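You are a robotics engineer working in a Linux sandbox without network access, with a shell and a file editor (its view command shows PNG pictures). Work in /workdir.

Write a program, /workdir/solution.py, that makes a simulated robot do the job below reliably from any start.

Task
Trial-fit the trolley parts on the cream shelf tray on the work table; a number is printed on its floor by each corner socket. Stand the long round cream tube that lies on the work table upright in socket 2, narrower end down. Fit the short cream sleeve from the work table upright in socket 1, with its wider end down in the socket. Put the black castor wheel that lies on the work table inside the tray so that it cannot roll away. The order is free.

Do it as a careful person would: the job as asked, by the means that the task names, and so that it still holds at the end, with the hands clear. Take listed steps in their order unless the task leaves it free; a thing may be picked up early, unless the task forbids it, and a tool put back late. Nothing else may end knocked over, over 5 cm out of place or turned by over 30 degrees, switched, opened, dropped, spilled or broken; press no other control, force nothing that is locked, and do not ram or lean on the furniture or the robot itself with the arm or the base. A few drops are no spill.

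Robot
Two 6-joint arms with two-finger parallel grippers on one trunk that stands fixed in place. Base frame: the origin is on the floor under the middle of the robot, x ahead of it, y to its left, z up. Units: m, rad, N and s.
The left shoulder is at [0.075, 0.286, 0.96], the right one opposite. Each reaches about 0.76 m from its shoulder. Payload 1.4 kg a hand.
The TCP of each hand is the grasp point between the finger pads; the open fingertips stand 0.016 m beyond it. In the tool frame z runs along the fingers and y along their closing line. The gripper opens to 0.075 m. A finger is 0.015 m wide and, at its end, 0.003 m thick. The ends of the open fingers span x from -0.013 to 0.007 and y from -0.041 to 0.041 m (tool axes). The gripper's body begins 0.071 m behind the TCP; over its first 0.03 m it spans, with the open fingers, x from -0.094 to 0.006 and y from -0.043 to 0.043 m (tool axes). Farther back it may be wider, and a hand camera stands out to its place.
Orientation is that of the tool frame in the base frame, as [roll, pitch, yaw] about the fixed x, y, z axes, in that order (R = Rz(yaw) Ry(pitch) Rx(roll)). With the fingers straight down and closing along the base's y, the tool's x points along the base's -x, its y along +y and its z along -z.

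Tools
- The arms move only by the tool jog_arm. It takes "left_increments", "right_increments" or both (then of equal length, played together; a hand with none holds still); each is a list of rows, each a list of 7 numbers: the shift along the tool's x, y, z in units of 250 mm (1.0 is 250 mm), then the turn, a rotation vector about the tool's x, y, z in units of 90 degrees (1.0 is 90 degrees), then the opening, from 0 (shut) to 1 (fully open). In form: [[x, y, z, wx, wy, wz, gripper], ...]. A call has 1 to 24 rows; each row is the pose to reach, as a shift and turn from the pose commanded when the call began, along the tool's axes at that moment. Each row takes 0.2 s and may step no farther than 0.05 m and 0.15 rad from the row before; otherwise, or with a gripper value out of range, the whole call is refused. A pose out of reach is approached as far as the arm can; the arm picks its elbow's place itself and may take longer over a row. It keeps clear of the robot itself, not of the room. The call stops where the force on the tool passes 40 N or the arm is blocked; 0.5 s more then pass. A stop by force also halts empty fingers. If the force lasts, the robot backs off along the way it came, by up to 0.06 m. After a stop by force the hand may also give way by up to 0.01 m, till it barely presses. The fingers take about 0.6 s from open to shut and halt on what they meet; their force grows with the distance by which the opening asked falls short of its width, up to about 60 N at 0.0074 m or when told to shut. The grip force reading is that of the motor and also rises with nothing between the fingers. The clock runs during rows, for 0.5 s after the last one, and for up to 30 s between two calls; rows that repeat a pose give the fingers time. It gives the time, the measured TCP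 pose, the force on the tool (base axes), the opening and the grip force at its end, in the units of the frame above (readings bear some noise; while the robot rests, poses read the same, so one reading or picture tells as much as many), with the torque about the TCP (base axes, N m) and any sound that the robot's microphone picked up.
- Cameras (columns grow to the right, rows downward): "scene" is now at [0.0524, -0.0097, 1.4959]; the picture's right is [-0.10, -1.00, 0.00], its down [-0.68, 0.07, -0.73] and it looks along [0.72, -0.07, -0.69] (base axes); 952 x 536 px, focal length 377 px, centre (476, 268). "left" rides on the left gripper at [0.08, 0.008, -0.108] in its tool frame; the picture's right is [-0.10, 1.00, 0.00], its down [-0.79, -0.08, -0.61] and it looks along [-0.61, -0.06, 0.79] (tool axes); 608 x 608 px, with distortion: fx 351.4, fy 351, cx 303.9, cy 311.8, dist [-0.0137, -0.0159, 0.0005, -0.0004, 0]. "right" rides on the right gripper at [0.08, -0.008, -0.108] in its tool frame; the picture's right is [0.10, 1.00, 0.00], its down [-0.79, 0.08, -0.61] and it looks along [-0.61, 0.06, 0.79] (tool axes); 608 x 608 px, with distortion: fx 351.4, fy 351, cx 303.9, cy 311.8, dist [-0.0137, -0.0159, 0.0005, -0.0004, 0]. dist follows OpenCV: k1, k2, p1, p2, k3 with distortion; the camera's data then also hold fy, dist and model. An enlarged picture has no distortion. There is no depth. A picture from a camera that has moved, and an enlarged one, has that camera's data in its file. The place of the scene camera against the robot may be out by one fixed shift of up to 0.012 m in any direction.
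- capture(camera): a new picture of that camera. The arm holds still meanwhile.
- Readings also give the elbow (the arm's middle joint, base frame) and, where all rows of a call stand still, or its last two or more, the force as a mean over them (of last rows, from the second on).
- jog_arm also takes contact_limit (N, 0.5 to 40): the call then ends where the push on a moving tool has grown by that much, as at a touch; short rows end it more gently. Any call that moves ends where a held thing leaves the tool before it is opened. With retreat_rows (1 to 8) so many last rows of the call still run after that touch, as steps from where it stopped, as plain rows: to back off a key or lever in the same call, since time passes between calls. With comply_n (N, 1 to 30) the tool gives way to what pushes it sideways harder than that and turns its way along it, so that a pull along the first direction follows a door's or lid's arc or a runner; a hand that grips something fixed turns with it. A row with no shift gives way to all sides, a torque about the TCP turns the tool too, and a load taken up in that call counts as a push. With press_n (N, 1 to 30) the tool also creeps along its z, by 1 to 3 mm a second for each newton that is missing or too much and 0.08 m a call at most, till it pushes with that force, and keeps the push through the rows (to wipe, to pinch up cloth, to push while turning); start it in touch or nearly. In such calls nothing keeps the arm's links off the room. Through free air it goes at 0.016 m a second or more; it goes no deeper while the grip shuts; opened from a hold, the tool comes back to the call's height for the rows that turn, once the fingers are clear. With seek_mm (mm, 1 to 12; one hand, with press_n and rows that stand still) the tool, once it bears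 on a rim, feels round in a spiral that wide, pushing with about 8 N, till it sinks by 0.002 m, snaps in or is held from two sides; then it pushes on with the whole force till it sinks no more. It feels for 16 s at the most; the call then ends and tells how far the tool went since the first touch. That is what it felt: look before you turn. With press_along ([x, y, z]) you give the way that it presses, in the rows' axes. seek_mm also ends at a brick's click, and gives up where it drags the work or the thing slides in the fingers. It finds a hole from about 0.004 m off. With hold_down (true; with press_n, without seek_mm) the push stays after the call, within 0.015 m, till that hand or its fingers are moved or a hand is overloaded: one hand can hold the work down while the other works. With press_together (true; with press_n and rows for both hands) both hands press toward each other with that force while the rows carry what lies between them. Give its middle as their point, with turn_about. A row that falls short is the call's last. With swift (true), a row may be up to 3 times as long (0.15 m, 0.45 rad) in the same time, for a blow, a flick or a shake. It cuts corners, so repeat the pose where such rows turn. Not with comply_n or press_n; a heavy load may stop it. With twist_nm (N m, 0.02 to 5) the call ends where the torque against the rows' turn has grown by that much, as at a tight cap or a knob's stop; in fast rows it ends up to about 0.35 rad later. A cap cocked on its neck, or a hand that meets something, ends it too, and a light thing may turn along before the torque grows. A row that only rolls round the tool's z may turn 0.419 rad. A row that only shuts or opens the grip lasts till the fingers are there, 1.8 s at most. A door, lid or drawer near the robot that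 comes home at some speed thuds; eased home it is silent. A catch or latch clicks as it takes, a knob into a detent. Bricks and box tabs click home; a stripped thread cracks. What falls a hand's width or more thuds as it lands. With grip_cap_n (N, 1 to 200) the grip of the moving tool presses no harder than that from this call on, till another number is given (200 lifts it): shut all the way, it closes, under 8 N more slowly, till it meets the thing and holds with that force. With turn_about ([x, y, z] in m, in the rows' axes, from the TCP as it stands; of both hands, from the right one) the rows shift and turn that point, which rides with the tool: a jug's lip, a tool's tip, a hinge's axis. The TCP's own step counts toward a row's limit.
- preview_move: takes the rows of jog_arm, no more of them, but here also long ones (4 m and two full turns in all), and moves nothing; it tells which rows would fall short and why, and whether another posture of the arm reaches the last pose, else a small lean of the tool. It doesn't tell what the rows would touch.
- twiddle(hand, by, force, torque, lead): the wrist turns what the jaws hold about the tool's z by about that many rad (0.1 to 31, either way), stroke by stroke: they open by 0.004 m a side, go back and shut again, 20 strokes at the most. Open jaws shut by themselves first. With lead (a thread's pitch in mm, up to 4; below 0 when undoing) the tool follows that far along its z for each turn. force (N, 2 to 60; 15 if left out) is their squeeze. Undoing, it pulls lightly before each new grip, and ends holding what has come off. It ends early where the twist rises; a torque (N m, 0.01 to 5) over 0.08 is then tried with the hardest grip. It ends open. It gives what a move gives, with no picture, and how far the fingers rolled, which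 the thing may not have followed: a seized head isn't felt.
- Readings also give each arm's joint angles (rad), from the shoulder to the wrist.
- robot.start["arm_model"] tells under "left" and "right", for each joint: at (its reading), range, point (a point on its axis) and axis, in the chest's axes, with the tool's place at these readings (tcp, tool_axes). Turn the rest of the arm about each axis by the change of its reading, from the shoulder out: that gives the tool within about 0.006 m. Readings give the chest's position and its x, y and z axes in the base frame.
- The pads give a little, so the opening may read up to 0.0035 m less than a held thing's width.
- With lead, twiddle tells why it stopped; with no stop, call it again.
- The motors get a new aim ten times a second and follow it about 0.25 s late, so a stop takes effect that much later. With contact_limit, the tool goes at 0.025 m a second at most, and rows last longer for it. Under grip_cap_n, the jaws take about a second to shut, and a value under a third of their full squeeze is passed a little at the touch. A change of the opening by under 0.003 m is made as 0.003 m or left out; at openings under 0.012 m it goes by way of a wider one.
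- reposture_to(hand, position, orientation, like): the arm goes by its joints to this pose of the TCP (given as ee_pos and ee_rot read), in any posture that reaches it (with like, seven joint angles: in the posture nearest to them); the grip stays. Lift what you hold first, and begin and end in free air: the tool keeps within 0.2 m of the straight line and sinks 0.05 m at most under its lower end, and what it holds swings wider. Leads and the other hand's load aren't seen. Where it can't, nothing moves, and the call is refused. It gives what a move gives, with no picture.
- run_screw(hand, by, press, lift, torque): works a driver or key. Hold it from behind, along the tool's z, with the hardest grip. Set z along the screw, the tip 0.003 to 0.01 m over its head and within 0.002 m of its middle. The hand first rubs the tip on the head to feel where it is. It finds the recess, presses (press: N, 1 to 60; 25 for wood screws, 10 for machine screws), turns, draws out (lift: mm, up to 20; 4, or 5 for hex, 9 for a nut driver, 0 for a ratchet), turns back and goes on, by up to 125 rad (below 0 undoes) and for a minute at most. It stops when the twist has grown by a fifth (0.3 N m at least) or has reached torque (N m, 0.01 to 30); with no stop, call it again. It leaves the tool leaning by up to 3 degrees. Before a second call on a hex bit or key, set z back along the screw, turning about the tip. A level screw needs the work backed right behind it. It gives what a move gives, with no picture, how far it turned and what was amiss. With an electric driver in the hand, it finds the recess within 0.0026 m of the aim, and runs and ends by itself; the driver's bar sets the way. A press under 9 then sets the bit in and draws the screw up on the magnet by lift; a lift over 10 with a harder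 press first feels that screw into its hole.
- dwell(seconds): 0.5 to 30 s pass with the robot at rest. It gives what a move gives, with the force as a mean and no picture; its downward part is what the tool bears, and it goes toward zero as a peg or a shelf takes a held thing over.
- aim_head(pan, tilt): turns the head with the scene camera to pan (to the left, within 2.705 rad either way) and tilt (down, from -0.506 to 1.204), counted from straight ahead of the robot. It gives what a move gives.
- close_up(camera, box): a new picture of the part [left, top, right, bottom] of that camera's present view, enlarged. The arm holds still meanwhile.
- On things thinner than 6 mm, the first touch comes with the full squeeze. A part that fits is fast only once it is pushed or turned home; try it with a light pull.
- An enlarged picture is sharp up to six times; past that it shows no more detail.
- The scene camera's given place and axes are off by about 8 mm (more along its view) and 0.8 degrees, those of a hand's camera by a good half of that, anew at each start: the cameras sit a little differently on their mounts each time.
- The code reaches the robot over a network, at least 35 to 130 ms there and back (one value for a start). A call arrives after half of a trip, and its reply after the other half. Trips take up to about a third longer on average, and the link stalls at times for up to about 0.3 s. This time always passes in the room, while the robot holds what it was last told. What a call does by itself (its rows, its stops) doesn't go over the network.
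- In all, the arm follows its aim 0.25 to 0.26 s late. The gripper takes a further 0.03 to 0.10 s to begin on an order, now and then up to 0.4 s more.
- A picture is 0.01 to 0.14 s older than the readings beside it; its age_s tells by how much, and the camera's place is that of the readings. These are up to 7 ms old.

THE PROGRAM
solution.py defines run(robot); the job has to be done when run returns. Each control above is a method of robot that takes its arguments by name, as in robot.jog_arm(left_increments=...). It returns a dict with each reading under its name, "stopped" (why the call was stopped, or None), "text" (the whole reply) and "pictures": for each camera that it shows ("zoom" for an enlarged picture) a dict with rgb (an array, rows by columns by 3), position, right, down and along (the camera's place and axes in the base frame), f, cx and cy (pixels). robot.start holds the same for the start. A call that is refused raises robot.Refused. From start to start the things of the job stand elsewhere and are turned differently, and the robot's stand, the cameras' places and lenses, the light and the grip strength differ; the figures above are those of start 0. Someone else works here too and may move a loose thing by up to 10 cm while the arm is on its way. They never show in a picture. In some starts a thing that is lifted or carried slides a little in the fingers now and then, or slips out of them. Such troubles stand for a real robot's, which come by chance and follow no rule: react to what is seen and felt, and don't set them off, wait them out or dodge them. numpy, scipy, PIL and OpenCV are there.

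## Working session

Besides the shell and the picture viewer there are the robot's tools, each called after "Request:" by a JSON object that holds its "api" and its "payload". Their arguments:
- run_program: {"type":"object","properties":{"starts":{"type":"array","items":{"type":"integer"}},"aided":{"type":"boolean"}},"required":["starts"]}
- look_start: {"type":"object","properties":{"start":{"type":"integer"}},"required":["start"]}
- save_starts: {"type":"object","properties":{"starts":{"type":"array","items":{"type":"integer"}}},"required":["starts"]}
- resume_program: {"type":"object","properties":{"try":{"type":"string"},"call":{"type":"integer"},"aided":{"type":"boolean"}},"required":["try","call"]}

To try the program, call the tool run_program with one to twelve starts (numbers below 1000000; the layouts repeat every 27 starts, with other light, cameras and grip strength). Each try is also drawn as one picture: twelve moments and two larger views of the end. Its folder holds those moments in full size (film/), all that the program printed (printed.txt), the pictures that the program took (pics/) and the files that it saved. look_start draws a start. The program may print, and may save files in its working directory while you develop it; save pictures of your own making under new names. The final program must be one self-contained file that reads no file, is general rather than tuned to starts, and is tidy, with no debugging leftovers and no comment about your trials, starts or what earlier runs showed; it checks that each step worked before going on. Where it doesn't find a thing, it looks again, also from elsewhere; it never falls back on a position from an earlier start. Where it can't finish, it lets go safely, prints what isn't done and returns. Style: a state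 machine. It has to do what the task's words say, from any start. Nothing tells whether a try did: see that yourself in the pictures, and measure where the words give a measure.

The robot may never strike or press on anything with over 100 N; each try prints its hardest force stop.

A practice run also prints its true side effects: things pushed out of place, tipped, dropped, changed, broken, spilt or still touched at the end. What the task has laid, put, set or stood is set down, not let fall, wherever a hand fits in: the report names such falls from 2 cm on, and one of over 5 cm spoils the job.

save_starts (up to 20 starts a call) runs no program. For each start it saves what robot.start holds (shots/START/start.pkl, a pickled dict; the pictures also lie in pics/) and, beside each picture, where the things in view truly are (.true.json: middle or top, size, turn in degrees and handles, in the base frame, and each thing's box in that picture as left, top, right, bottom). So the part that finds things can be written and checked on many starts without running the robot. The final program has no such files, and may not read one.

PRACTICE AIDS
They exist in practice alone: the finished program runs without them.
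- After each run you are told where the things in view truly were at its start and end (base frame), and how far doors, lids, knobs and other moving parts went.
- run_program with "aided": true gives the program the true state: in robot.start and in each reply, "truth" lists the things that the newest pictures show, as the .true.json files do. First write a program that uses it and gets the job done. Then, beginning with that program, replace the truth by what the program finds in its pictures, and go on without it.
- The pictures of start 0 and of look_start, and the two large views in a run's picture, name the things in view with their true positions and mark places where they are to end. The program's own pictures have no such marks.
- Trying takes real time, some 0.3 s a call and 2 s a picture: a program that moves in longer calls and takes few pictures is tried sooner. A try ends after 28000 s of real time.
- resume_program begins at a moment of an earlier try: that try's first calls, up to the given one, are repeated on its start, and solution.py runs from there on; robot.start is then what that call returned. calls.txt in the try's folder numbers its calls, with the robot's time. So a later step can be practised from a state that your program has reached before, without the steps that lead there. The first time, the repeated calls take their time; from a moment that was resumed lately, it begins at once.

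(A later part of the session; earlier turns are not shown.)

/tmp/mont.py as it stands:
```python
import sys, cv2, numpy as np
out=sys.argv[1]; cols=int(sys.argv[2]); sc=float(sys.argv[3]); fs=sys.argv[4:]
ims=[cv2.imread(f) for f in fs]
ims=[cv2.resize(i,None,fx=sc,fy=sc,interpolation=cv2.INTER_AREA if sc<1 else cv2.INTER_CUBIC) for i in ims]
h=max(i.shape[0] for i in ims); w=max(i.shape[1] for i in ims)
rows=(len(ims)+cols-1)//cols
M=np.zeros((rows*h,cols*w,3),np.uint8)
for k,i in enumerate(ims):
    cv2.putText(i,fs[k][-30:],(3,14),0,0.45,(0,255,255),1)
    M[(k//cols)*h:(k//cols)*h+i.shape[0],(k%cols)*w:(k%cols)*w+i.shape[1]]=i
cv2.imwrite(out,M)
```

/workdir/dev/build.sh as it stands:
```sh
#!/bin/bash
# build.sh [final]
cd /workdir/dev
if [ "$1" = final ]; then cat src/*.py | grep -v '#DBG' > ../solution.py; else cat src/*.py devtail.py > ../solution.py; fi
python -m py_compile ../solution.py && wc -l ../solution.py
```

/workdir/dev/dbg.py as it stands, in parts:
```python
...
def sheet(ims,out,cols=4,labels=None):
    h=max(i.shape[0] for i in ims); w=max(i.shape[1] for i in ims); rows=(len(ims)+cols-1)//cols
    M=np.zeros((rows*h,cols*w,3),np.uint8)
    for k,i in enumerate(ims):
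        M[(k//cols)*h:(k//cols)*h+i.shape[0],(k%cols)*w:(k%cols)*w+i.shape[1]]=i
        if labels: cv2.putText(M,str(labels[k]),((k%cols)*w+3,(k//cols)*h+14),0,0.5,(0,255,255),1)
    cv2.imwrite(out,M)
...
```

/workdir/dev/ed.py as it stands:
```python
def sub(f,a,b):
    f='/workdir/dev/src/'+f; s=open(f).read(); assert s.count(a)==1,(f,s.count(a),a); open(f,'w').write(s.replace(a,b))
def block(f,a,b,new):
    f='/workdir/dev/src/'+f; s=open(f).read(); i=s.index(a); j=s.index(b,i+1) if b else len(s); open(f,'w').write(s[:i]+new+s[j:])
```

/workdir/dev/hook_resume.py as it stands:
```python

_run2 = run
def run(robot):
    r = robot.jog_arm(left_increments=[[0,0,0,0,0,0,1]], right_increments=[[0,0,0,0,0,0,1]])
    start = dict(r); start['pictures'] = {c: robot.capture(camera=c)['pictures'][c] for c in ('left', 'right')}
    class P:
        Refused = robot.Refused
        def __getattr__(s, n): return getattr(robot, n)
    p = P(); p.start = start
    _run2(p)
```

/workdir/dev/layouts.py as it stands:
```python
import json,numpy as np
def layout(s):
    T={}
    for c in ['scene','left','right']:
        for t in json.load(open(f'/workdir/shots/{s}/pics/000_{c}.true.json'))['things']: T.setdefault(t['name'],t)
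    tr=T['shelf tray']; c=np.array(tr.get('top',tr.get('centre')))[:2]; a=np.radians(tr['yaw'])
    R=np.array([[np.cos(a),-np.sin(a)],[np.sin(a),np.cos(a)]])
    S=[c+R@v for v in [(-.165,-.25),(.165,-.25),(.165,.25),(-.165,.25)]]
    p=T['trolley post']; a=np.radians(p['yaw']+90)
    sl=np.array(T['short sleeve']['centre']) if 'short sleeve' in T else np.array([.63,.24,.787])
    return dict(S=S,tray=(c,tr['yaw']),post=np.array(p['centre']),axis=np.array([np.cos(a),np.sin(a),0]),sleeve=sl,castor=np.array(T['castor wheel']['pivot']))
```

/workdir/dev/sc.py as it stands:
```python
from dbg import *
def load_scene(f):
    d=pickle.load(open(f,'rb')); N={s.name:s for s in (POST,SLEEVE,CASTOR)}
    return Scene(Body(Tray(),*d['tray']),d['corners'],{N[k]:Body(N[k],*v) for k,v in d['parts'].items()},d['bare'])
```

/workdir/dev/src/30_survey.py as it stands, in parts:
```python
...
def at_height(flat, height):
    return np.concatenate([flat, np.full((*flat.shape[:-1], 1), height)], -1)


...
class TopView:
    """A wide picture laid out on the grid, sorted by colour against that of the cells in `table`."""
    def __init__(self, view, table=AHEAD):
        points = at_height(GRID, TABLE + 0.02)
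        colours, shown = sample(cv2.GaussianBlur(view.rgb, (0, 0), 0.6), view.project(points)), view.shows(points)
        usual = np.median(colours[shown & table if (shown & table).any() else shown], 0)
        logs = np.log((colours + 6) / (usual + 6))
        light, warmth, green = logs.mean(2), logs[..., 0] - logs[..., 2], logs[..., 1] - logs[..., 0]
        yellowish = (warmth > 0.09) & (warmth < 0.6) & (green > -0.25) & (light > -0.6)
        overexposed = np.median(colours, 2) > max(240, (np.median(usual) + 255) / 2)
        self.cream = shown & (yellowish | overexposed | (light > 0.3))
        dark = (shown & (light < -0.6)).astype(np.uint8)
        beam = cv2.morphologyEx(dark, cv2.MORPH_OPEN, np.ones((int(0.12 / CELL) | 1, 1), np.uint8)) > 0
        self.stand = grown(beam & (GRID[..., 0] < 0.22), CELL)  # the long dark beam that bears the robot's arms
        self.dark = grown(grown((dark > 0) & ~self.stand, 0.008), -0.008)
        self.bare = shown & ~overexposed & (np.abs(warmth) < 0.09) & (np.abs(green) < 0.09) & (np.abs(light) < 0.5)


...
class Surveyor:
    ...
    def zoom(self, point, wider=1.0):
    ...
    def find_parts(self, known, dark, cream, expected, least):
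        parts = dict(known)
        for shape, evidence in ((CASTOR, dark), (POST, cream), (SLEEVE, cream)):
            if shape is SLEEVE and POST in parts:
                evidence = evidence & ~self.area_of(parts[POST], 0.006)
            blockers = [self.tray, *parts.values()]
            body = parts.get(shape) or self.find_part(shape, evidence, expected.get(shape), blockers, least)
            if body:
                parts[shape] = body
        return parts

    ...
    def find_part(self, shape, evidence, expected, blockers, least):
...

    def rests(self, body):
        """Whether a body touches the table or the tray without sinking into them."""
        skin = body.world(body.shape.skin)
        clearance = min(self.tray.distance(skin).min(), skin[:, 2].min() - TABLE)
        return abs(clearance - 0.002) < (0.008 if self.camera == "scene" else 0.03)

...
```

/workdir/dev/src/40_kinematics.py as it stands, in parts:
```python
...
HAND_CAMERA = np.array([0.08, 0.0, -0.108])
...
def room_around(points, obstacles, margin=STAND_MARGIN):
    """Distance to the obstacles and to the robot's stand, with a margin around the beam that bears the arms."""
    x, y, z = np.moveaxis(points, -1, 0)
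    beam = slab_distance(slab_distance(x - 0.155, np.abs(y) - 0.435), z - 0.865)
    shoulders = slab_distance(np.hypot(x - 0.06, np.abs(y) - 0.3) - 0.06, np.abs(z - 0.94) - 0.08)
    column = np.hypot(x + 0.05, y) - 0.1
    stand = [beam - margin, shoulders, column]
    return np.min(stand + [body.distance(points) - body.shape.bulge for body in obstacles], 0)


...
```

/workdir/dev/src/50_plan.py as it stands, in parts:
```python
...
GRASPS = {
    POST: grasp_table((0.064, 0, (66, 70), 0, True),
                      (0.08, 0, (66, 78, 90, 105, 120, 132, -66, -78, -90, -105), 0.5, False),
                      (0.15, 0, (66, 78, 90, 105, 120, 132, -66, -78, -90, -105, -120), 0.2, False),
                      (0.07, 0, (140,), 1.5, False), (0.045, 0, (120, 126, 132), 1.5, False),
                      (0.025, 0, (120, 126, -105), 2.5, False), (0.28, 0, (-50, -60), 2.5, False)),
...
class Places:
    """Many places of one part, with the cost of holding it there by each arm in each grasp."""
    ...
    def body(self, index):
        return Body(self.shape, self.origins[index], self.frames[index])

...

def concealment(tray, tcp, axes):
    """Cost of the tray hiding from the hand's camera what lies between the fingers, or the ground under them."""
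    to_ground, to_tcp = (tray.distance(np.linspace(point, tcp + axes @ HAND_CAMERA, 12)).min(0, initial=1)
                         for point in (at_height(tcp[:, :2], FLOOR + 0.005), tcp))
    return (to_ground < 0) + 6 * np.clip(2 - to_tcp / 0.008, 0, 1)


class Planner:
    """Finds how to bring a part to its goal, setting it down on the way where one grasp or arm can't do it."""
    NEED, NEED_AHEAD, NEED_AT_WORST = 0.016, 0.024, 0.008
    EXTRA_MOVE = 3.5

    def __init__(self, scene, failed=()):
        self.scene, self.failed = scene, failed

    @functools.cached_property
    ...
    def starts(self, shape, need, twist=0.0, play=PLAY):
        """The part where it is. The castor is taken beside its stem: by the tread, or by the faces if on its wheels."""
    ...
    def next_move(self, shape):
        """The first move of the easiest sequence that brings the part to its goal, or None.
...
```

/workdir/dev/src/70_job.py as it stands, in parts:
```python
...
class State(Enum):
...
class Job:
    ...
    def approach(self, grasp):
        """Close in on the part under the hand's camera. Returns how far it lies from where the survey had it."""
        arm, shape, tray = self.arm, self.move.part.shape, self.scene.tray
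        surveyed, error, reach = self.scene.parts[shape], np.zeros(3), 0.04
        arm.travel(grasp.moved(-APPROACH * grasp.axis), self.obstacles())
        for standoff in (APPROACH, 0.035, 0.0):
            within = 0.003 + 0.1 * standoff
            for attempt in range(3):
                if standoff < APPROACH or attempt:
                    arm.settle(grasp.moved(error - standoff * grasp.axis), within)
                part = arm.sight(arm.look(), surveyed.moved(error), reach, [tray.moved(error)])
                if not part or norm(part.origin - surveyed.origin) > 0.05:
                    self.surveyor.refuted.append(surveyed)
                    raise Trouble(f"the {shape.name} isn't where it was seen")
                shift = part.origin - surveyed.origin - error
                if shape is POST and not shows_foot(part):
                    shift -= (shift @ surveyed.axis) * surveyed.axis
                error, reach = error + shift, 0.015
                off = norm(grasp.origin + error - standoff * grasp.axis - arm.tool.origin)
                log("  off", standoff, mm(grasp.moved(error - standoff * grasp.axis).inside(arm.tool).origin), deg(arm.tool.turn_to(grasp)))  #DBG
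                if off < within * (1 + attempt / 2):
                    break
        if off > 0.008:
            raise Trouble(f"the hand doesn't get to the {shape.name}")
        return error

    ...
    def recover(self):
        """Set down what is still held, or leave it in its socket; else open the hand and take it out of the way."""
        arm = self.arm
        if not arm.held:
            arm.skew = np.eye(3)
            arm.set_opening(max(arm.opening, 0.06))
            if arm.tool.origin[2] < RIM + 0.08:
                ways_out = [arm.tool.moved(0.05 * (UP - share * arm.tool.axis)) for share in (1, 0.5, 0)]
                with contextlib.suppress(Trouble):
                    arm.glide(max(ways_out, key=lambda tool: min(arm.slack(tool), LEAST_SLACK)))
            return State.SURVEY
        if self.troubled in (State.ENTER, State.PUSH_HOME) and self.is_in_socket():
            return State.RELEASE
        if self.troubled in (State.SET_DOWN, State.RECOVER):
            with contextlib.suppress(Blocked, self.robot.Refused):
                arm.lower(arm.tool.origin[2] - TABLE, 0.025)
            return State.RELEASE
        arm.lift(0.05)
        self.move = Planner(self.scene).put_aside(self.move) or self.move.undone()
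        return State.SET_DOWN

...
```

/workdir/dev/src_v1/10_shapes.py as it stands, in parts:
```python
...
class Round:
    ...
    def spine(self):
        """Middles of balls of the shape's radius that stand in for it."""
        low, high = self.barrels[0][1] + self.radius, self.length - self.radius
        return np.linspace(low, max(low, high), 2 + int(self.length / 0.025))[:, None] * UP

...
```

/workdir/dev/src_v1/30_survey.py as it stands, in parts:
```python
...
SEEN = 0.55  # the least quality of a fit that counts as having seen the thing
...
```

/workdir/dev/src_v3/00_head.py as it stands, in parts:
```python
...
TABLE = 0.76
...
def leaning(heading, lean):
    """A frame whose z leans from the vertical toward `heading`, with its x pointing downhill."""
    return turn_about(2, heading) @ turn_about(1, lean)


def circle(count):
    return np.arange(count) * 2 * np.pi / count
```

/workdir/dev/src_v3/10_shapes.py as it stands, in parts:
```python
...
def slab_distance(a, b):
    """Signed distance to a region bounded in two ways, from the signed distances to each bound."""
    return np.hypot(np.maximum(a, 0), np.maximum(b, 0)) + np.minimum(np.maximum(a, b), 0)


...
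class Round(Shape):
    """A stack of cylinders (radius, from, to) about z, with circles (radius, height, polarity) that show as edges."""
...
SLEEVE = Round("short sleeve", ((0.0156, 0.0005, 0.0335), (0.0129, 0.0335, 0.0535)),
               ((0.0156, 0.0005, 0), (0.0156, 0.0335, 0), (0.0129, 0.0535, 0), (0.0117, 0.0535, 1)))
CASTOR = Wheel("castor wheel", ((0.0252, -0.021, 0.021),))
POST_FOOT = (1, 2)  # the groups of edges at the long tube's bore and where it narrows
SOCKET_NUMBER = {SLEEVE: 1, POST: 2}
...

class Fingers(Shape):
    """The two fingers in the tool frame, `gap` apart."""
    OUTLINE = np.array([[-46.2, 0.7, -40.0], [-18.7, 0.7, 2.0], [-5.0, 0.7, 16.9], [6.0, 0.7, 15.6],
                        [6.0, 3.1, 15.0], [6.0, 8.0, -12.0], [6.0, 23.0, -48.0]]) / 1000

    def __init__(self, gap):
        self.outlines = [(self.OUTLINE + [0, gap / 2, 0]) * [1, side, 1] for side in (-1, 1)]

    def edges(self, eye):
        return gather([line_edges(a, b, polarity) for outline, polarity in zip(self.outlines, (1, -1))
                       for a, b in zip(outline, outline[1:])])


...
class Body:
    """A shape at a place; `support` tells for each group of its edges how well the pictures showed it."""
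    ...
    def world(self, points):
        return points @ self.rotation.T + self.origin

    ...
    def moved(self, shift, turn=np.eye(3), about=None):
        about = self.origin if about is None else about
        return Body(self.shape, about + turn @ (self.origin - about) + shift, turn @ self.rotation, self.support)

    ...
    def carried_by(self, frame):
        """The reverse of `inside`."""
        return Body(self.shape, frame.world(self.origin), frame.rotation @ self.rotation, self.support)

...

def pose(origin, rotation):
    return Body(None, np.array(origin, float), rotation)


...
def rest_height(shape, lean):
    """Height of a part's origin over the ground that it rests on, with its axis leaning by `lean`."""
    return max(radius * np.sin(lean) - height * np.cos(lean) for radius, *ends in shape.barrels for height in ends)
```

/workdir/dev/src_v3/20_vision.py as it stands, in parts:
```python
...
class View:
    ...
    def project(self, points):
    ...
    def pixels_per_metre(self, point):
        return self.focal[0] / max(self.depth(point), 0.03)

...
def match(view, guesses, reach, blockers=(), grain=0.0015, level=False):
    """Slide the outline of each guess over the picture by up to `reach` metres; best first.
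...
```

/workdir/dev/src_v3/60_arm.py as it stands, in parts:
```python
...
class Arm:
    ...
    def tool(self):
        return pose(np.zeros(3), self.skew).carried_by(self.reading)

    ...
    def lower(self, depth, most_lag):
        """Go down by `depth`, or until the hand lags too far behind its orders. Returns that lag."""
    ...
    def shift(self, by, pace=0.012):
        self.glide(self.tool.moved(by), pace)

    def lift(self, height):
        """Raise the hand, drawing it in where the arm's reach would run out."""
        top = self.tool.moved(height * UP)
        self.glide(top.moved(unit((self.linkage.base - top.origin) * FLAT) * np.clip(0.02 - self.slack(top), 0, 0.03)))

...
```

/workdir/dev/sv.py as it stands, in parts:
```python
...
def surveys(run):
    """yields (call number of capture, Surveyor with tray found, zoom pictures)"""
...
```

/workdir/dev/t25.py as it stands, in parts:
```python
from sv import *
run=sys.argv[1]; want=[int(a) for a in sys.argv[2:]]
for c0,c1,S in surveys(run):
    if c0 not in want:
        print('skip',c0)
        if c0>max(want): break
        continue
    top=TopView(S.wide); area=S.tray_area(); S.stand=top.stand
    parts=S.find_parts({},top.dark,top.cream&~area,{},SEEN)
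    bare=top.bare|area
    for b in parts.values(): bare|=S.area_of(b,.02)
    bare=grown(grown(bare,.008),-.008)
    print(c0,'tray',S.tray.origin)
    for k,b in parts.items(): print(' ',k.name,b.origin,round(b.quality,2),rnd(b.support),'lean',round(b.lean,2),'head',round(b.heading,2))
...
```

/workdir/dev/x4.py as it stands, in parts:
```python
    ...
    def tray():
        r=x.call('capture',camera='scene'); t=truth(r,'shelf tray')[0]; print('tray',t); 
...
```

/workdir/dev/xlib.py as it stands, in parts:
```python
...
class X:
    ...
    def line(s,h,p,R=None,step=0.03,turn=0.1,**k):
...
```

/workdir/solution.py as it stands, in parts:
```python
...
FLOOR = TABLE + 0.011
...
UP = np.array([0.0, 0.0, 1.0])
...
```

```bash
cd /workdir/dev; export OMP_NUM_THREADS=1 OPENBLAS_NUM_THREADS=1; python3 t25.py 034_start1012 37 | grep -v skip; cat > t31.py <<'E'
from t28 import *
from sc import load_scene
sc=load_scene('/tmp/scene_034_start1012_37.pkl')
for lean in (0,.55,np.pi/2):
  for x in (.174,.182,.19,.2):
    for y in (-.35,-.2):
        row=[]
        for h in np.arange(-6,6)*np.pi/6+.07:
            s2=replace(sc,parts={SLEEVE:sc.parts[SLEEVE],CASTOR:Body(CASTOR,np.array([x,y,TABLE+rest_height(CASTOR,lean)]),leaning(h,lean))}); P=Planner(s2)
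            c=[P.starts(CASTOR,n).cost.min() for n in (P.NEED,P.NEED_AT_WORST)]
            row.append('N' if c[0]<99 else 'w' if c[1]<99 else '.')
        print(round(lean,1),x,y,''.join(row),end=' | ')
    print()
E
python3 t31.py
```

```text
37 tray [0.5467 0.0419 0.805 ]
  castor wheel [ 0.1744 -0.3506  0.781 ] 0.72 {0: 0.75, 1: 0.46, 3: 0.82, 4: 0.83} lean 0.01 head 1.39
  long tube [ 0.2531 -0.2179  0.7763] 0.81 {0: 0.49, 1: 0.88, 2: 0.32, 3: 0.9, 4: 0.99, 5: 1.0, 6: 0.97, 7: 0.97} lean 1.57 head -0.59
  short sleeve [0.4544 0.3466 0.7607] 0.69 {0: 0.91, 1: 0.76, 2: 0.73, 3: 0.96, 4: 0.95, 5: 0.96, 6: 0.13, 7: 0.15} lean 0.0 head 0.45
0 0.174 -0.35 wwwwwwwwwwww | 0 0.174 -0.2 wwwwwwwwwwww | 
0 0.182 -0.35 NNNNNNNNNNNN | 0 0.182 -0.2 NNNNNNNNNNNN | 
0 0.19 -0.35 NNNNNNNNNNNN | 0 0.19 -0.2 NNNNNNNNNNNN | 
0 0.2 -0.35 NNNNNNNNNNNN | 0 0.2 -0.2 NNNNNNNNNNNN | Traceback (most recent call last):
  File "/workdir/dev/t31.py", line 10, in <module>
    c=[P.starts(CASTOR,n).cost.min() for n in (P.NEED,P.NEED_AT_WORST)]
       ~~~~~~~~^^^^^^^^^^
  File "<string>", line 1184, in starts
TypeError: can't multiply sequence by non-int of type 'numpy.bool'
```

```bash
cd /workdir/dev; export OMP_NUM_THREADS=1 OPENBLAS_NUM_THREADS=1; python3 - <<'E'
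from ed import *
block('50_plan.py','''        if shape is CASTOR and np.sin(lean) > 0.2:''','''        return Places(shape, part.origin''','''        if shape is CASTOR and np.sin(lean) > 0.2:
            aside = [0, -0.3, 0.3]
            if lean > 1.1:
                heading, lean = heading + np.pi / 2, 0
            elif need < self.NEED:
                aside += [-0.6, 0.6]
            spins = np.add.outer([0, np.pi], aside).ravel()
''')
E
python3 t31.py
```

```text
0 0.174 -0.35 wwwwwwwwwwww | 0 0.174 -0.2 wwwwwwwwwwww | 
0 0.182 -0.35 NNNNNNNNNNNN | 0 0.182 -0.2 NNNNNNNNNNNN | 
0 0.19 -0.35 NNNNNNNNNNNN | 0 0.19 -0.2 NNNNNNNNNNNN | 
0 0.2 -0.35 NNNNNNNNNNNN | 0 0.2 -0.2 NNNNNNNNNNNN | 
0.6 0.174 -0.35 .w...www.... | 0.6 0.174 -0.2 ww...www...w | 
0.6 0.182 -0.35 ww...wNw.... | 0.6 0.182 -0.2 Nw...wNw...w | 
0.6 0.19 -0.35 Nww.wNNNw.ww | 0.6 0.19 -0.2 Nww.wNNN..wN | 
0.6 0.2 -0.35 NNw.wNNNw.wN | 0.6 0.2 -0.2 NNw.wNNNw.wN | 
1.6 0.174 -0.35 ...w.....w.. | 1.6 0.174 -0.2 ...w.....w.. | 
1.6 0.182 -0.35 ..wNw...wNw. | 1.6 0.182 -0.2 ..wNw...wNw. | 
1.6 0.19 -0.35 ..NNN...NNN. | 1.6 0.19 -0.2 ..NNN...NNN. | 
1.6 0.2 -0.35 .wNNNw.wNNNw | 1.6 0.2 -0.2 .wNNNw.wNNNw | 
```

```bash
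cd /workdir/dev; ./build.sh; cat hook_resume.py >> ../solution.py; cp /tmp/a1.txt /tmp/a0.txt; cp /tmp/b1.txt /tmp/b0.txt; export OMP_NUM_THREADS=1 OPENBLAS_NUM_THREADS=1; (python3 t4.py $(seq 0 13) > /tmp/a2.txt & python3 t4.py $(seq 14 26) > /tmp/b2.txt; wait); diff <(cat /tmp/a0.txt /tmp/b0.txt | sed 's/([0-9,]*)//g; s/ [0-9]*s$//') <(cat /tmp/a2.txt /tmp/b2.txt | sed 's/([0-9,]*)//g; s/ [0-9]*s$//'); grep -c -E "XXX|NONE|NOSH" /tmp/a2.txt /tmp/b2.txt
```

```text
2009 ../solution.py
14c14
< 13 ca:R0/0>[ .43 -.03]0T TRAY[-.1  -.03]0R[ .46 -.14] sh:L47/35>[.46 .07]0T sh:R47/54 lo:R150/120>[.25 .04]15T lo:L64/70 BACKR[ .36 -.17]
---
> 13 ca:R0/15>[ .43 -.03]0T TRAY[-.1  -.03]0R[ .46 -.14] sh:L47/35>[.46 .07]0T sh:R47/54 lo:R150/120>[.25 .04]15T lo:L64/70 BACKR[ .36 -.17]
20c20
< 19 ca:R0/0>[.39 .  ]0T TRAY[-.07  .  ]0R[ .43 -.13] sh:L47/35>[.5  .11]0T sh:R47/54 lo:R150/120>[.25 .14]-15T lo:L64/70 BACKR[ .36 -.13]
---
> 19 ca:R0/15>[.39 .  ]0T TRAY[-.07  .  ]0R[ .43 -.13] sh:L47/35>[.5  .11]0T sh:R47/54 lo:R150/120>[.25 .14]-15T lo:L64/70 BACKR[ .36 -.13]
25c25
< 24 ca:R0/45>[.43 .21]0T TRAY[-.04  .  ]-26L[.32 .45] sh:L47/54 lo:R80/132>[ .39 -.14]60 lo:L64/66 BACKL[.34 .52]
---
> 24 ca:R0/45>[.43 .21]0T TRAY[-.04 -.06]26L[.35 .13] sh:L47/35>[.29 .63]0 sh:L47/54 lo:L80/132>[.32 .21]45T lo:L64/70 BACKL[.34 .08]
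/tmp/a2.txt:0
/tmp/b2.txt:0
```

Request:
{"api": "resume_program", "payload": {"try": "034_start1012", "call": 35, "aided": true}}

```text
start 1012: the program ran to its end; ended at 1141 s after 869 calls; force stops 1, the hardest at 40 N; side effects: none; picture: runs/039_start1012/film.png
truly, at the start (base frame, m): trolley post middle [0.402, -0.321, 0.777], turned -124.0 degrees; castor middle [0.246, -0.335, 0.768], turned 140.0 degrees; shelf tray top [0.555, 0.034, 0.771], turned 91.0 degrees; short sleeve middle [0.463, 0.339, 0.787], turned -26.0 degrees; shelf tray socket number 1 top [0.807, -0.129, 0.785], turned 91.0 degrees; castor wheel middle [0.223, -0.352, 0.799], turned to 57.9 degrees (shut 0.0, open 360.0); castor swivel middle [0.224, -0.35, 0.784], turned to -8.3 degrees (shut 0.0, open 360.0); castor wheel middle [0.213, -0.359, 0.778], turned to 58.6 degrees (shut 0.0, open 360.0); shelf tray middle [0.555, 0.034, 0.783], turned 91.0 degrees
truly, at the end (base frame, m): trolley post middle [0.795, 0.185, 0.955], turned 73.0 degrees; shelf tray socket number 2 top [0.795, 0.185, 0.785], turned 88.0 degrees; castor middle [0.22, -0.357, 0.781], turned 141.0 degrees; shelf tray top [0.539, 0.029, 0.771], turned 88.0 degrees; short sleeve middle [0.784, -0.144, 0.811], turned -101.0 degrees; shelf tray socket number 1 top [0.784, -0.144, 0.785], turned 88.0 degrees; castor wheel middle [0.185, -0.377, 0.793], turned to 43.0 degrees (shut 0.0, open 360.0); castor swivel middle [0.193, -0.371, 0.781], turned to -10.3 degrees (shut 0.0, open 360.0)
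truly, parts that move: castor wheel turns from 0 (shut) to 360 (open) degrees: 57.9 at the start, 57.9 to 58.6 on the way, 58.6 at the end; castor swivel turns from 0 (shut) to 360 (open) degrees: -8.3 at the start, -10.3 to -8.3 on the way, -10.3 at the end; castor wheel turns from 0 (shut) to 360 (open) degrees: 62.3 at the start, 31.2 to 62.3 on the way, 31.2 at the end; castor wheel turns from 0 (shut) to 360 (open) degrees: 62.3 at the start, 42.5 to 62.3 on the way, 43 at the end; castor wheel turns from 0 (shut) to 360 (open) degrees: 51 at the start, 31.6 to 51 on the way, 31.6 at the end
pick: the castor wheel isn't where it was seen
pick: the castor wheel isn't where it was seen
pick: the castor wheel isn't where it was seen
pick: the castor wheel isn't where it was seen
pick: the right hand fell short of its way
recover: the right hand fell short of its way
pick: the castor wheel isn't where it was seen
pick: the long tube has slid to the fingertips
carry_to_socket: the long tube left the fingers
pick: the right hand fell short of its way
recover: the right hand fell short of its way
release: the right arm was stopped: stopped in row 1 (right hand): the force on the tool passed its limit at 40 N (the readings are from after the stop); the commanded pose is now the measured one
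pick: the right hand fell short of its way
recover: the right hand fell short of its way
pick: the right hand fell short of its way
recover: the right hand fell short of its way
pick: the castor wheel isn't where it was seen
Not done: castor wheel.
```

```bash
cd /workdir; grep -E "move castor|TROUBLE|SHORT|   castor wheel|sight Wheel|TEXT" runs/039_start1012/log.txt | grep -v cand | cut -c1-175 | head -36; python3 /tmp/mont.py /tmp/m1.png 3 0.45 $(ls runs/039_start1012/snap/* | head -6)
```

```text
[10]    castor wheel [174.2, -350.5, 785.3] q 0.75 lean 0.5 head 36.9 err [-7.8, 9.5, 4.3] None  
[10] move castor wheel PICK right [ 0.    0.   -0.26  0.    1.  ] [425.0, 0.0, 792.0] [0.2, -0.5, -36.9] False
[13]   sight Wheel (0.75, [-3.4, -11.0, -2.1], [-0.1, -4.3, 0.0])
[15]   sight Wheel (0.3, [-4.2, -1.3, -7.0], [1.0, 0.3, 0.3])
[15] TROUBLE the castor wheel isn't where it was seen
[29]    castor wheel [174.2, -350.4, 785.4] q 0.75 lean 0.6 head 37.0 err [-7.8, 9.6, 4.4] None  
[29] move castor wheel PICK right [ 0.    0.   -0.26  0.    1.  ] [425.0, 0.0, 792.0] [0.2, -0.5, -37.0] False
[32]   sight Wheel (0.77, [-3.3, -10.1, -2.5], [-3.9, -4.4, -1.0])
[34]   sight Wheel (0.25, [0.8, -1.0, 0.9], [-0.2, 0.2, -0.0])
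[34] TROUBLE the castor wheel isn't where it was seen
[94]    castor wheel [160.7, -714.9, 793.0] q 0.55 lean 70.4 head 4.0 err [-21.3, -354.9, 12.0] None  
[94] move castor wheel PICK right [0.   0.   0.26 0.   1.  ] [425.0, 0.0, 792.0] [-0.0, -0.0, -94.0] False
[97]   sight Wheel (0.15, [-29.0, -36.8, -44.1], [1.7, -0.7, -4.9])
[97] TROUBLE the castor wheel isn't where it was seen
[158]    castor wheel [160.4, -718.3, 793.2] q 0.54 lean 70.4 head 4.4 err [-21.6, -358.3, 12.2] None  
[158] move castor wheel PICK right [0.   0.   0.26 0.   1.  ] [425.0, 0.0, 792.0] [-0.0, -0.0, -94.4] False
[161]   sight Wheel (0.13, [-38.0, 38.4, -16.4], [-6.0, 0.1, -2.5])
[161] TROUBLE the castor wheel isn't where it was seen
[224]    castor wheel NOT FOUND {'name': 'castor wheel', 'centre': [0.182, -0.36, 0.793], 'moves': 'turns', 'axis': [0.0, 0.0, 1.0], 'pivot': [0.182, -0.36, 0.781], 'now': 62.
[268]    castor wheel NOT FOUND {'name': 'castor wheel', 'centre': [0.182, -0.36, 0.793], 'moves': 'turns', 'axis': [0.0, 0.0, 1.0], 'pivot': [0.182, -0.36, 0.781], 'now': 62.
[279]    castor wheel [174.3, -350.5, 785.2] q 0.74 lean 0.3 head 63.1 err [-7.7, 9.5, 4.2] None  
[279] move castor wheel PICK right [ 0.    0.   -0.52  0.3   1.  ] [425.0, 0.0, 792.0] [0.2, -0.3, -63.1] False
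[282]   sight Wheel (0.86, [0.0, -9.5, -4.8], [-3.8, 4.8, -2.2])
[284]   sight Wheel (0.83, [-1.8, -1.6, -0.2], [0.0, 0.1, 0.0])
[286]   sight Wheel (0.9, [-0.7, 0.7, 0.7], [0.3, 0.4, 0.2])
[288] SHORT , approached as far as the arm can: row 2 (row 2: the arm would meet the robot's body; short by 0.006 m and 0.0 rad)
[288] TROUBLE the right hand fell short of its way
[289] SHORT , approached as far as the arm can: row 1 (row 1: the arm would meet the robot's body; short by 0.01 m and 0.0 rad)
[289] TROUBLE the right hand fell short of its way
[311]    castor wheel [174.2, -352.9, 785.2] q 0.74 lean 0.4 head 79.9 err [-7.8, 9.1, 4.2] None  
[311] move castor wheel PICK right [ 0.    0.   -0.26  0.    1.  ] [425.0, 0.0, 792.0] [0.3, -0.3, -79.9] False
[314]   sight Wheel (0.73, [-2.9, -11.3, -3.0], [0.1, -4.0, 0.1])
[316]   sight Wheel (0.24, [0.6, 0.3, 0.9], [0.1, 0.5, 0.0])
[316] TROUBLE the castor wheel isn't where it was seen
[330]    castor wheel [174.1, -352.9, 785.3] q 0.74 lean 0.4 head 76.3 err [-7.9, 9.1, 4.3] None  
[359]    castor wheel [174.1, -352.9, 785.3] q 0.74 lean 0.4 head 67.3 err [-7.9, 9.1, 4.3] None  
```

View /tmp/m1.png

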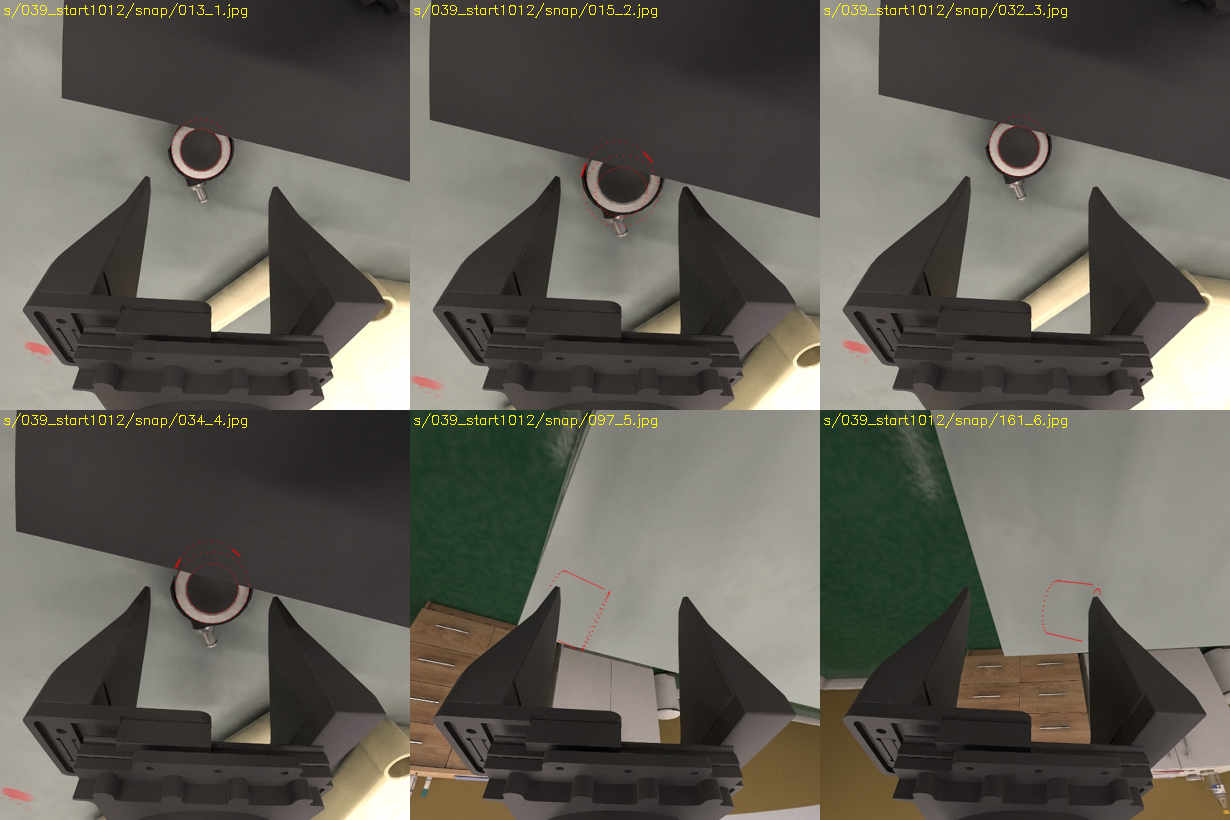

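```bash
cd /workdir; grep -B22 -A3 "TEXT" runs/039_start1012/log.txt | grep -v cand | cut -c1-170 | head -32
```

```text
[426]   sight Tray (0.87, [-0.2, 1.4, 0.1], [0.0, -0.1, -0.0])
[426]   miss rtz [-0.2, -3.0, 20.8] [-0.1, -0.5, 0.0] skew [1.0, 0.2, -1.3] [-1.0, 0.0, 1.5]
[427].    jog 15 [-1.0, 2.6, -11.7] miss [-0.0, -1.6, 1.9] [-0.2, 0.3, 2.2]
[429]   held (0.87, [38.6, -0.5, 33.8], [-0.0, 0.5, 0.1]) 0.0253
[429]   sight Tray (0.84, [-0.2, 1.1, -0.1], [0.0, 0.3, -0.1])
[429]   miss rtz [-2.2, -2.9, 10.6] [-0.4, 1.0, 0.0] skew [0.9, 0.3, -1.3] [-0.2, 0.3, 2.2]
[430].    jog 16 [-0.4, 2.7, -1.6] miss [0.0, -0.5, -1.0] [-7.3, -2.1, 1.9]
[432]   held (0.87, [38.5, -0.5, 33.8], [-0.0, 0.6, 0.0]) 0.0253
[432]   sight Tray (0.83, [-0.1, 1.8, 0.1], [-0.0, 0.6, 0.1])
[432]   miss rtz [-2.2, -2.1, 7.9] [-0.2, 1.1, 0.0] skew [1.0, 0.4, -1.3] [-7.3, -2.1, 1.9]
[433].    jog 16 [-0.3, 2.2, 1.1] miss [0.6, 0.6, 0.8] [0.5, -0.5, 2.1]
[435]   held (0.86, [38.6, -0.5, 33.8], [-0.0, 0.6, 0.0]) 0.0253
[435]   sight Tray (0.84, [-0.1, 0.1, -0.2], [0.0, 0.5, -0.1])
[435]   miss rtz [-1.2, 0.3, 9.6] [-0.1, 1.2, 0.0] skew [0.9, 0.3, -1.2] [0.5, -0.5, 2.1]
[435]   hold [34.7, 19.6] [-4.0, -0.6, 31.3]
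[435] == ENTER
[436].    jog 21 [-0.8, -0.4, -27.6] miss [0.8, 0.1, 1.9] [0.6, 0.5, 2.8]
[436]   entered rtz [-1.2, -0.0, -16.1] (15.5, 3, [0.712, -0.13, 0.785]) [0.6, 0.5, 2.8]
[437].    jog 2 [0.1, 0.2, -2.0] miss [1.0, 0.1, 1.5] [6.1, 1.5, 3.2]
[437]   upright rtz [1.3, -0.1, -16.5] (16.5, 2, [0.713, -0.129, 0.785]) [6.1, 1.5, 3.2]
[437] == PUSH_HOME
[439]   depth (0.79, [0.0, -0.3, 15.7]) by readings [-1.5, -0.9, 16.1] true (16.5, 2, [0.713, -0.129, 0.785])
[440] TEXT stopped in row 13 (right hand): the arm was blocked; the commanded pose is now the measured one
[440].    jog 24 [0.0, -0.0, -4.0] miss [1.6, 0.4, -1.2] [-13.2, -3.7, 0.2]
[440]   pushed 22 [1.6, 0.4, -5.2] [0.4, -0.8, 0.2] [-13.2, -3.7, 0.2]
[442]   depth (0.78, [0.4, 0.3, 20.7]) by readings [-3.5, -2.0, 21.8] true (20.5, 0, [0.716, -0.128, 0.785])
--
[532] == PICK
[533].    jog 24 [236.8, 7.8, -34.0] miss [-3.9, 0.3, 2.6] [-1.7, -1.1, -0.7]
[534].    jog 24 [180.4, -206.2, -50.8] miss [-2.2, 3.5, 2.6] [-5.0, -1.1, -0.3]
[535].    jog 24 [-44.8, -304.0, -66.4] miss [1.0, 4.2, 1.6] [-3.2, 1.5, 0.0]
[536].    jog 1 [0.0, 0.0, 0.0] miss [1.0, 4.3, 1.5] [-2.8, 1.3, 0.5]
```

```bash
cd /workdir; grep -B24 -A6 "passed its limit" runs/039_start1012/log.txt | grep -v cand | cut -c1-170 | head -32
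```

```text
[657]   sight Wheel (0.85, [-0.8, -1.7, 1.3], [-0.0, 0.1, -0.0])
[657]   off 0.035 [0.4, -2.8, 1.3] [0.1, -0.2, -0.3]
[658].    jog 5 [-18.2, -4.9, -31.2] miss [0.1, -0.5, 0.5] [-0.3, 1.2, 1.0]
[659]   sight Wheel (0.89, [-0.7, 0.9, 0.6], [0.0, 0.5, 0.0])
[659]   off 0.0 [-0.9, 1.4, 1.0] [-0.0, 0.0, 0.0]
[660].    jog 1 [0.0, 0.0, 0.0] miss [-1.3, -0.8, -0.2] [0.8, 1.1, 0.2]
[661].    jog 8 [0.0, 0.0, 80.0] miss [0.5, -0.1, -76.4] [1.6, 0.0, -11.8]
[661] SHORT , approached as far as the arm can: row 2 (row 2: the arm would meet the robot's body; short by 0.007 m and 0.0 rad)
[661] TROUBLE the right hand fell short of its way
[661] == RECOVER
[662].    jog 6 [0.0, 0.0, 50.0] miss [0.1, 0.2, -50.1] [-0.7, 0.0, -9.6]
[662] SHORT , approached as far as the arm can: row 1 (row 1: the arm would meet the robot's body; short by 0.01 m and 0.0 rad)
[662] TROUBLE the right hand fell short of its way
[662] == RECOVER
[663].    jog 4 [0.0, 0.0, -8.0] miss [-0.1, -0.1, 7.4] [-1.0, 0.6, -1.3]
[663].    lower [29.4, 0.6, 7.4]
[664].    jog 4 [0.0, 0.0, -8.0] miss [-0.8, 0.1, 5.2] [-2.0, 1.3, 3.3]
[664].    lower [29.4, 3.4, 12.6]
[665].    jog 4 [0.0, 0.0, -8.0] miss [-0.1, -0.3, 7.5] [0.4, 1.6, 9.4]
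[665].    lower [29.4, 3.9, 20.1]
[666].    jog 4 [0.0, 0.0, -8.0] miss [0.3, -0.8, 7.8] [3.1, 0.8, 14.6]
[666].    lower [29.4, 4.1, 27.9]
[666] == RELEASE
[667]   release castor wheel ([0.182, -0.365, 0.781], [0.02, 0.0, 1.0])
[668] TEXT stopped in row 1 (right hand): the force on the tool passed its limit at 40 N (the readings are from after the stop); the commanded pose is now the measured on
[668].    jog 1 [0.0, 0.0, 0.0] miss [-1.5, 2.4, -3.2] [1.2, 0.4, 0.9]
[668] TROUBLE the right arm was stopped: stopped in row 1 (right hand): the force on the tool passed its limit at 40 N (the readings are from after the stop); the command
[668] == RECOVER
[669].    jog 1 [0.0, 0.0, 0.0] miss [0.3, -1.1, -0.3] [-0.6, 1.7, 1.6]
[670].    jog 10 [25.8, 2.3, 92.8] miss [-2.5, -1.4, -3.6] [0.6, -1.3, -2.8]
[670] == SURVEY
[671].    jog 24 [-51.5, -131.8, 69.3] miss [0.9, 2.2, -0.4] [-0.4, 0.5, -1.9]
```

```bash
cd /workdir/dev; python3 - <<'E'
from ed import *
sub('10_shapes.py','''class Fingers(Shape):''','''class Beam(Shape):
    """The beam of the robot's stand that bears the arms, in the base frame."""

    def distance(self, p):
        return slab_distance(slab_distance(p[..., 0] - 0.155, np.abs(p[..., 1]) - 0.435), p[..., 2] - 0.865)


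class Fingers(Shape):''')
sub('10_shapes.py','''def pose(origin, rotation):''','''BEAM = Body(Beam(), np.zeros(3), np.eye(3))


def pose(origin, rotation):''')
sub('40_kinematics.py','''    beam = slab_distance(slab_distance(x - 0.155, np.abs(y) - 0.435), z - 0.865)
''','')
sub('40_kinematics.py','stand = [beam - margin, shoulders, column]','stand = [BEAM.distance(points) - margin, shoulders, column]')
sub('40_kinematics.py','with a margin around the beam that bears the arms.','with a margin around its beam.')
block('50_plan.py','def concealment(','class Planner:','''def concealment(tray, tcp, axes):
    """Cost of the tray or the stand hiding from the hand's camera the grasp point, or the ground under it."""
    to_ground, to_tcp = (room_around(np.linspace(point, tcp + axes @ HAND_CAMERA, 12), [tray], 0).min(0, initial=1)
                         for point in (at_height(tcp[:, :2], FLOOR + 0.005), tcp))
    return (to_ground < 0) + 6 * np.clip(2 - to_tcp / 0.008, 0, 1)


''')
sub('60_arm.py','''        """Raise the hand, drawing it in where the arm's reach would run out."""
        top = self.tool.moved(height * UP)
''','''        """Raise the hand, taking it away from a near stand and drawing it in where the arm's reach would run out."""
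        top = self.tool.moved([np.clip(0.06 - BEAM.distance(self.tool.origin), 0, 0.04), 0, height])
''')
sub('70_job.py','''reach, [tray.moved(error)])''','''reach, [tray.moved(error), BEAM])''')
sub('70_job.py','''                arm.lower(arm.tool.origin[2] - TABLE, 0.025)
            return State.RELEASE''','''                lag = arm.lower(arm.tool.origin[2] - TABLE, 0.02)
                arm.shift(lag * UP)
            return State.RELEASE''')
sub('30_survey.py',"  # the long dark beam that bears the robot's arms","  # the cells that the robot's stand hides")
E
./build.sh; cat hook_resume.py >> ../solution.py; python3 - <<'E'
import sys; sys.path.insert(0,'/workdir/dev')
from t28 import *
from sc import load_scene
sc=load_scene('/tmp/scene_034_start1012_37.pkl'); m=Planner(sc).next_move(CASTOR); print(m.arm,GRASPS[CASTOR][m.grasp],m.hold_at_part.carried_by(m.part).axis)
E
```

```text
2019 ../solution.py
1 [ 0.      0.     -0.5236  0.3     1.    ] [-0.4998 -0.0476 -0.8648]
```

Request:
{"api": "resume_program", "payload": {"try": "034_start1012", "call": 35, "aided": true}}

```text
start 1012: the program ran to its end; ended at 660 s after 362 calls; force stops 0; side effects: none; picture: runs/040_start1012/film.png
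truly, at the start (base frame, m): trolley post middle [0.402, -0.321, 0.777], turned -124.0 degrees; castor middle [0.246, -0.335, 0.768], turned 140.0 degrees; shelf tray top [0.555, 0.034, 0.771], turned 91.0 degrees; short sleeve middle [0.463, 0.339, 0.787], turned -26.0 degrees; shelf tray socket number 1 top [0.807, -0.129, 0.785], turned 91.0 degrees; castor wheel middle [0.223, -0.352, 0.799], turned to 57.9 degrees (shut 0.0, open 360.0); castor swivel middle [0.224, -0.35, 0.784], turned to -8.3 degrees (shut 0.0, open 360.0); castor wheel middle [0.213, -0.359, 0.778], turned to 58.6 degrees (shut 0.0, open 360.0); shelf tray middle [0.555, 0.034, 0.783], turned 91.0 degrees
truly, at the end (base frame, m): trolley post middle [0.791, 0.212, 0.955], turned -37.0 degrees; shelf tray socket number 2 top [0.791, 0.212, 0.785], turned 92.0 degrees; castor middle [0.435, -0.016, 0.792], turned 83.0 degrees; shelf tray top [0.548, 0.038, 0.771], turned 92.0 degrees; short sleeve middle [0.804, -0.118, 0.811], turned -67.0 degrees; shelf tray socket number 1 top [0.804, -0.118, 0.785], turned 92.0 degrees
truly, parts that move: castor wheel turns from 0 (shut) to 360 (open) degrees: 57.9 at the start, 57.9 to 58.6 on the way, 58.6 at the end; castor swivel turns from 0 (shut) to 360 (open) degrees: -8.3 at the start, -10.3 to -8.3 on the way, -10.3 at the end; castor wheel turns from 0 (shut) to 360 (open) degrees: 62.3 at the start, 31.2 to 62.3 on the way, 31.2 at the end; castor wheel turns from 0 (shut) to 360 (open) degrees: 62.3 at the start, 61.3 to 62.3 on the way, 61.3 at the end; castor wheel turns from 0 (shut) to 360 (open) degrees: 61.3 at the start, 30.1 to 61.3 on the way, 30.1 at the end; castor wheel turns from 0 (shut) to 360 (open) degrees: 61.3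 at the start, 28.6 to 61.3 on the way, 28.6 at the end; castor wheel turns from 0 (shut) to 360 (open) degrees: 61.3 at the start, 28.4 to 61.3 on the way, 28.4 at the end; castor wheel turns from 0 (shut) to 360 (open) degrees: 61.3 at the start, 28.3 to 61.3 on the way, 28.3 at the end
All three parts are in place.
```

```bash
cd /workdir/dev; python3 - <<'E'
from ed import *
sub('10_shapes.py','''POST_FOOT = (1, 2)''','''STEM = Round("castor's stem", ((0.0052, 0.031, 0.051),), ((0.0045, 0.052, 0), (0.0075, 0.03, 0)))
STEM_OFFSET = 0.015  # how far the stem's axis passes beside the wheel's
POST_FOOT = (1, 2)''')
sub('30_survey.py','''            body = parts.get(shape) or self.find_part(shape, evidence, expected.get(shape), blockers, least)
            if body:
                parts[shape] = body
''','''            body = shape not in parts and self.find_part(shape, evidence, expected.get(shape), blockers, least)
            if body:
                parts[shape] = self.toward_stem(body) if shape is CASTOR and body.lean < 0.2 else body
''')
sub('30_survey.py','''    def rests(self, body):''','''    def toward_stem(self, castor):
        """A castor that lies flat is given a slight lean toward its stem, as it has when it rests on that."""
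        guesses = [Body(STEM, castor.origin + side * STEM_OFFSET * frame[:, 1], frame)
                   for frame in leaning(circle(48), np.pi / 2) for side in (-1, 1)]
        stems = match(self.zoom(castor.origin), guesses, 0.002, [castor, self.tray], grain=0.001)
        x, y, _ = stems[0].world(STEM.spine[0]) - castor.origin if stems else castor.axis
        return replace(castor, rotation=leaning(np.arctan2(y, x), 0.01))

    def rests(self, body):''')
block('50_plan.py','''        if shape is CASTOR and np.sin(lean) > 0.2:''','''        return Places(shape, part.origin''','''        if shape is CASTOR and (lean > 0.2 or need >= self.NEED):
            aside = [0, -0.3, 0.3]
            if lean > 1.1:
                heading, lean = heading + np.pi / 2, 0
            elif lean < 0.2 or need < self.NEED:
                aside += [-0.6, 0.6]
            spins = np.add.outer([0, np.pi], aside).ravel()
''')
E
cat > t32.py <<'E'
from sv import *
ims=[]
for run in sys.argv[1:]:
  seen=[]
  for c0,c1,S in surveys(run):
    top=TopView(S.wide); S.stand=top.stand
    b=S.find_part(CASTOR,top.dark,None,[S.tray],SEEN)
    if not b or b.lean>.2: continue
    t0=time.time(); c=S.toward_stem(b); dt=time.time()-t0; v=S.zoom(b.origin)
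    p=v.project(b.origin); im=v.rgb[...,::-1].astype(np.uint8).copy(); q=v.project(b.origin+.06*c.rotation[:,0])
    cv2.line(im,tuple(p.astype(int)),tuple(q.astype(int)),(0,0,255),2); r=int(.075*v.pixels_per_metre(b.origin))
    im=cv2.copyMakeBorder(im,r,r,r,r,0)[int(p[1]):int(p[1])+2*r,int(p[0]):int(p[0])+2*r]; ims.append(cv2.resize(im,(160,160),interpolation=cv2.INTER_AREA))
    break
sheet(ims,'/tmp/m1.png',8); print(len(ims),dt)
E
export OMP_NUM_THREADS=1 OPENBLAS_NUM_THREADS=1; cd ../runs; R=$(ls -d 031_* 034_* 036_*); cd ../dev; timeout 570 python3 t32.py $R
```

```text
Traceback (most recent call last):
  File "/workdir/dev/t32.py", line 5, in <module>
    for c0,c1,S in surveys(run):
                   ~~~~~~~^^^^^
  File "/workdir/dev/sv.py", line 20, in surveys
    if S.find_tray():
       ~~~~~~~~~~~^^
  File "<string>", line 758, in find_tray
  File "/workdir/dev/sv.py", line 17, in zoom
    vs=[S.view(z) for z in zs]; f=max(v.focal[0] for v in vs)
                                  ~~~^^^^^^^^^^^^^^^^^^^^^^^^
ValueError: max() iterable argument is empty
```

View /tmp/m1.png

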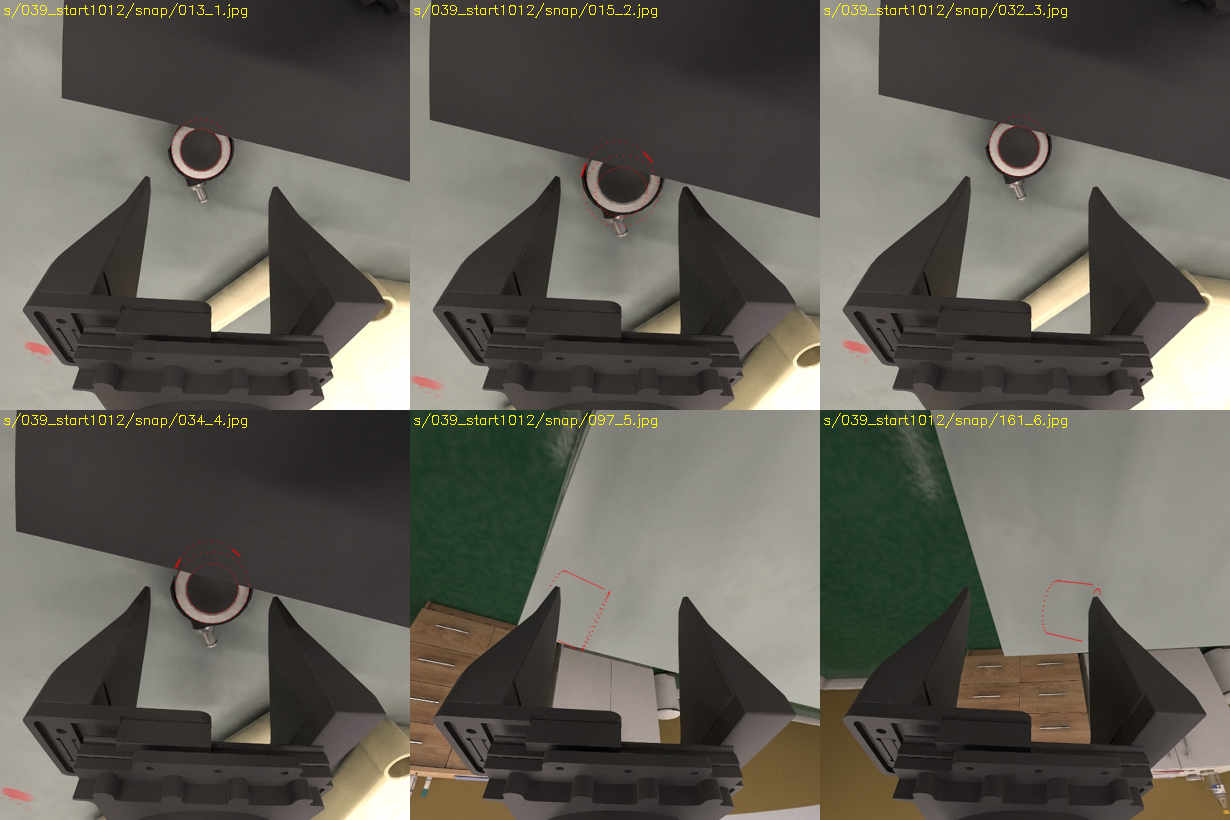

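```bash
cd /workdir/runs; export OMP_NUM_THREADS=1 OPENBLAS_NUM_THREADS=1; R=$(ls -d 031_* 034_* 036_* | grep -v 1009); cd ../dev; rm /tmp/m1.png; timeout 570 python3 t32.py $R
```

```text
23 0.11106109619140625
```

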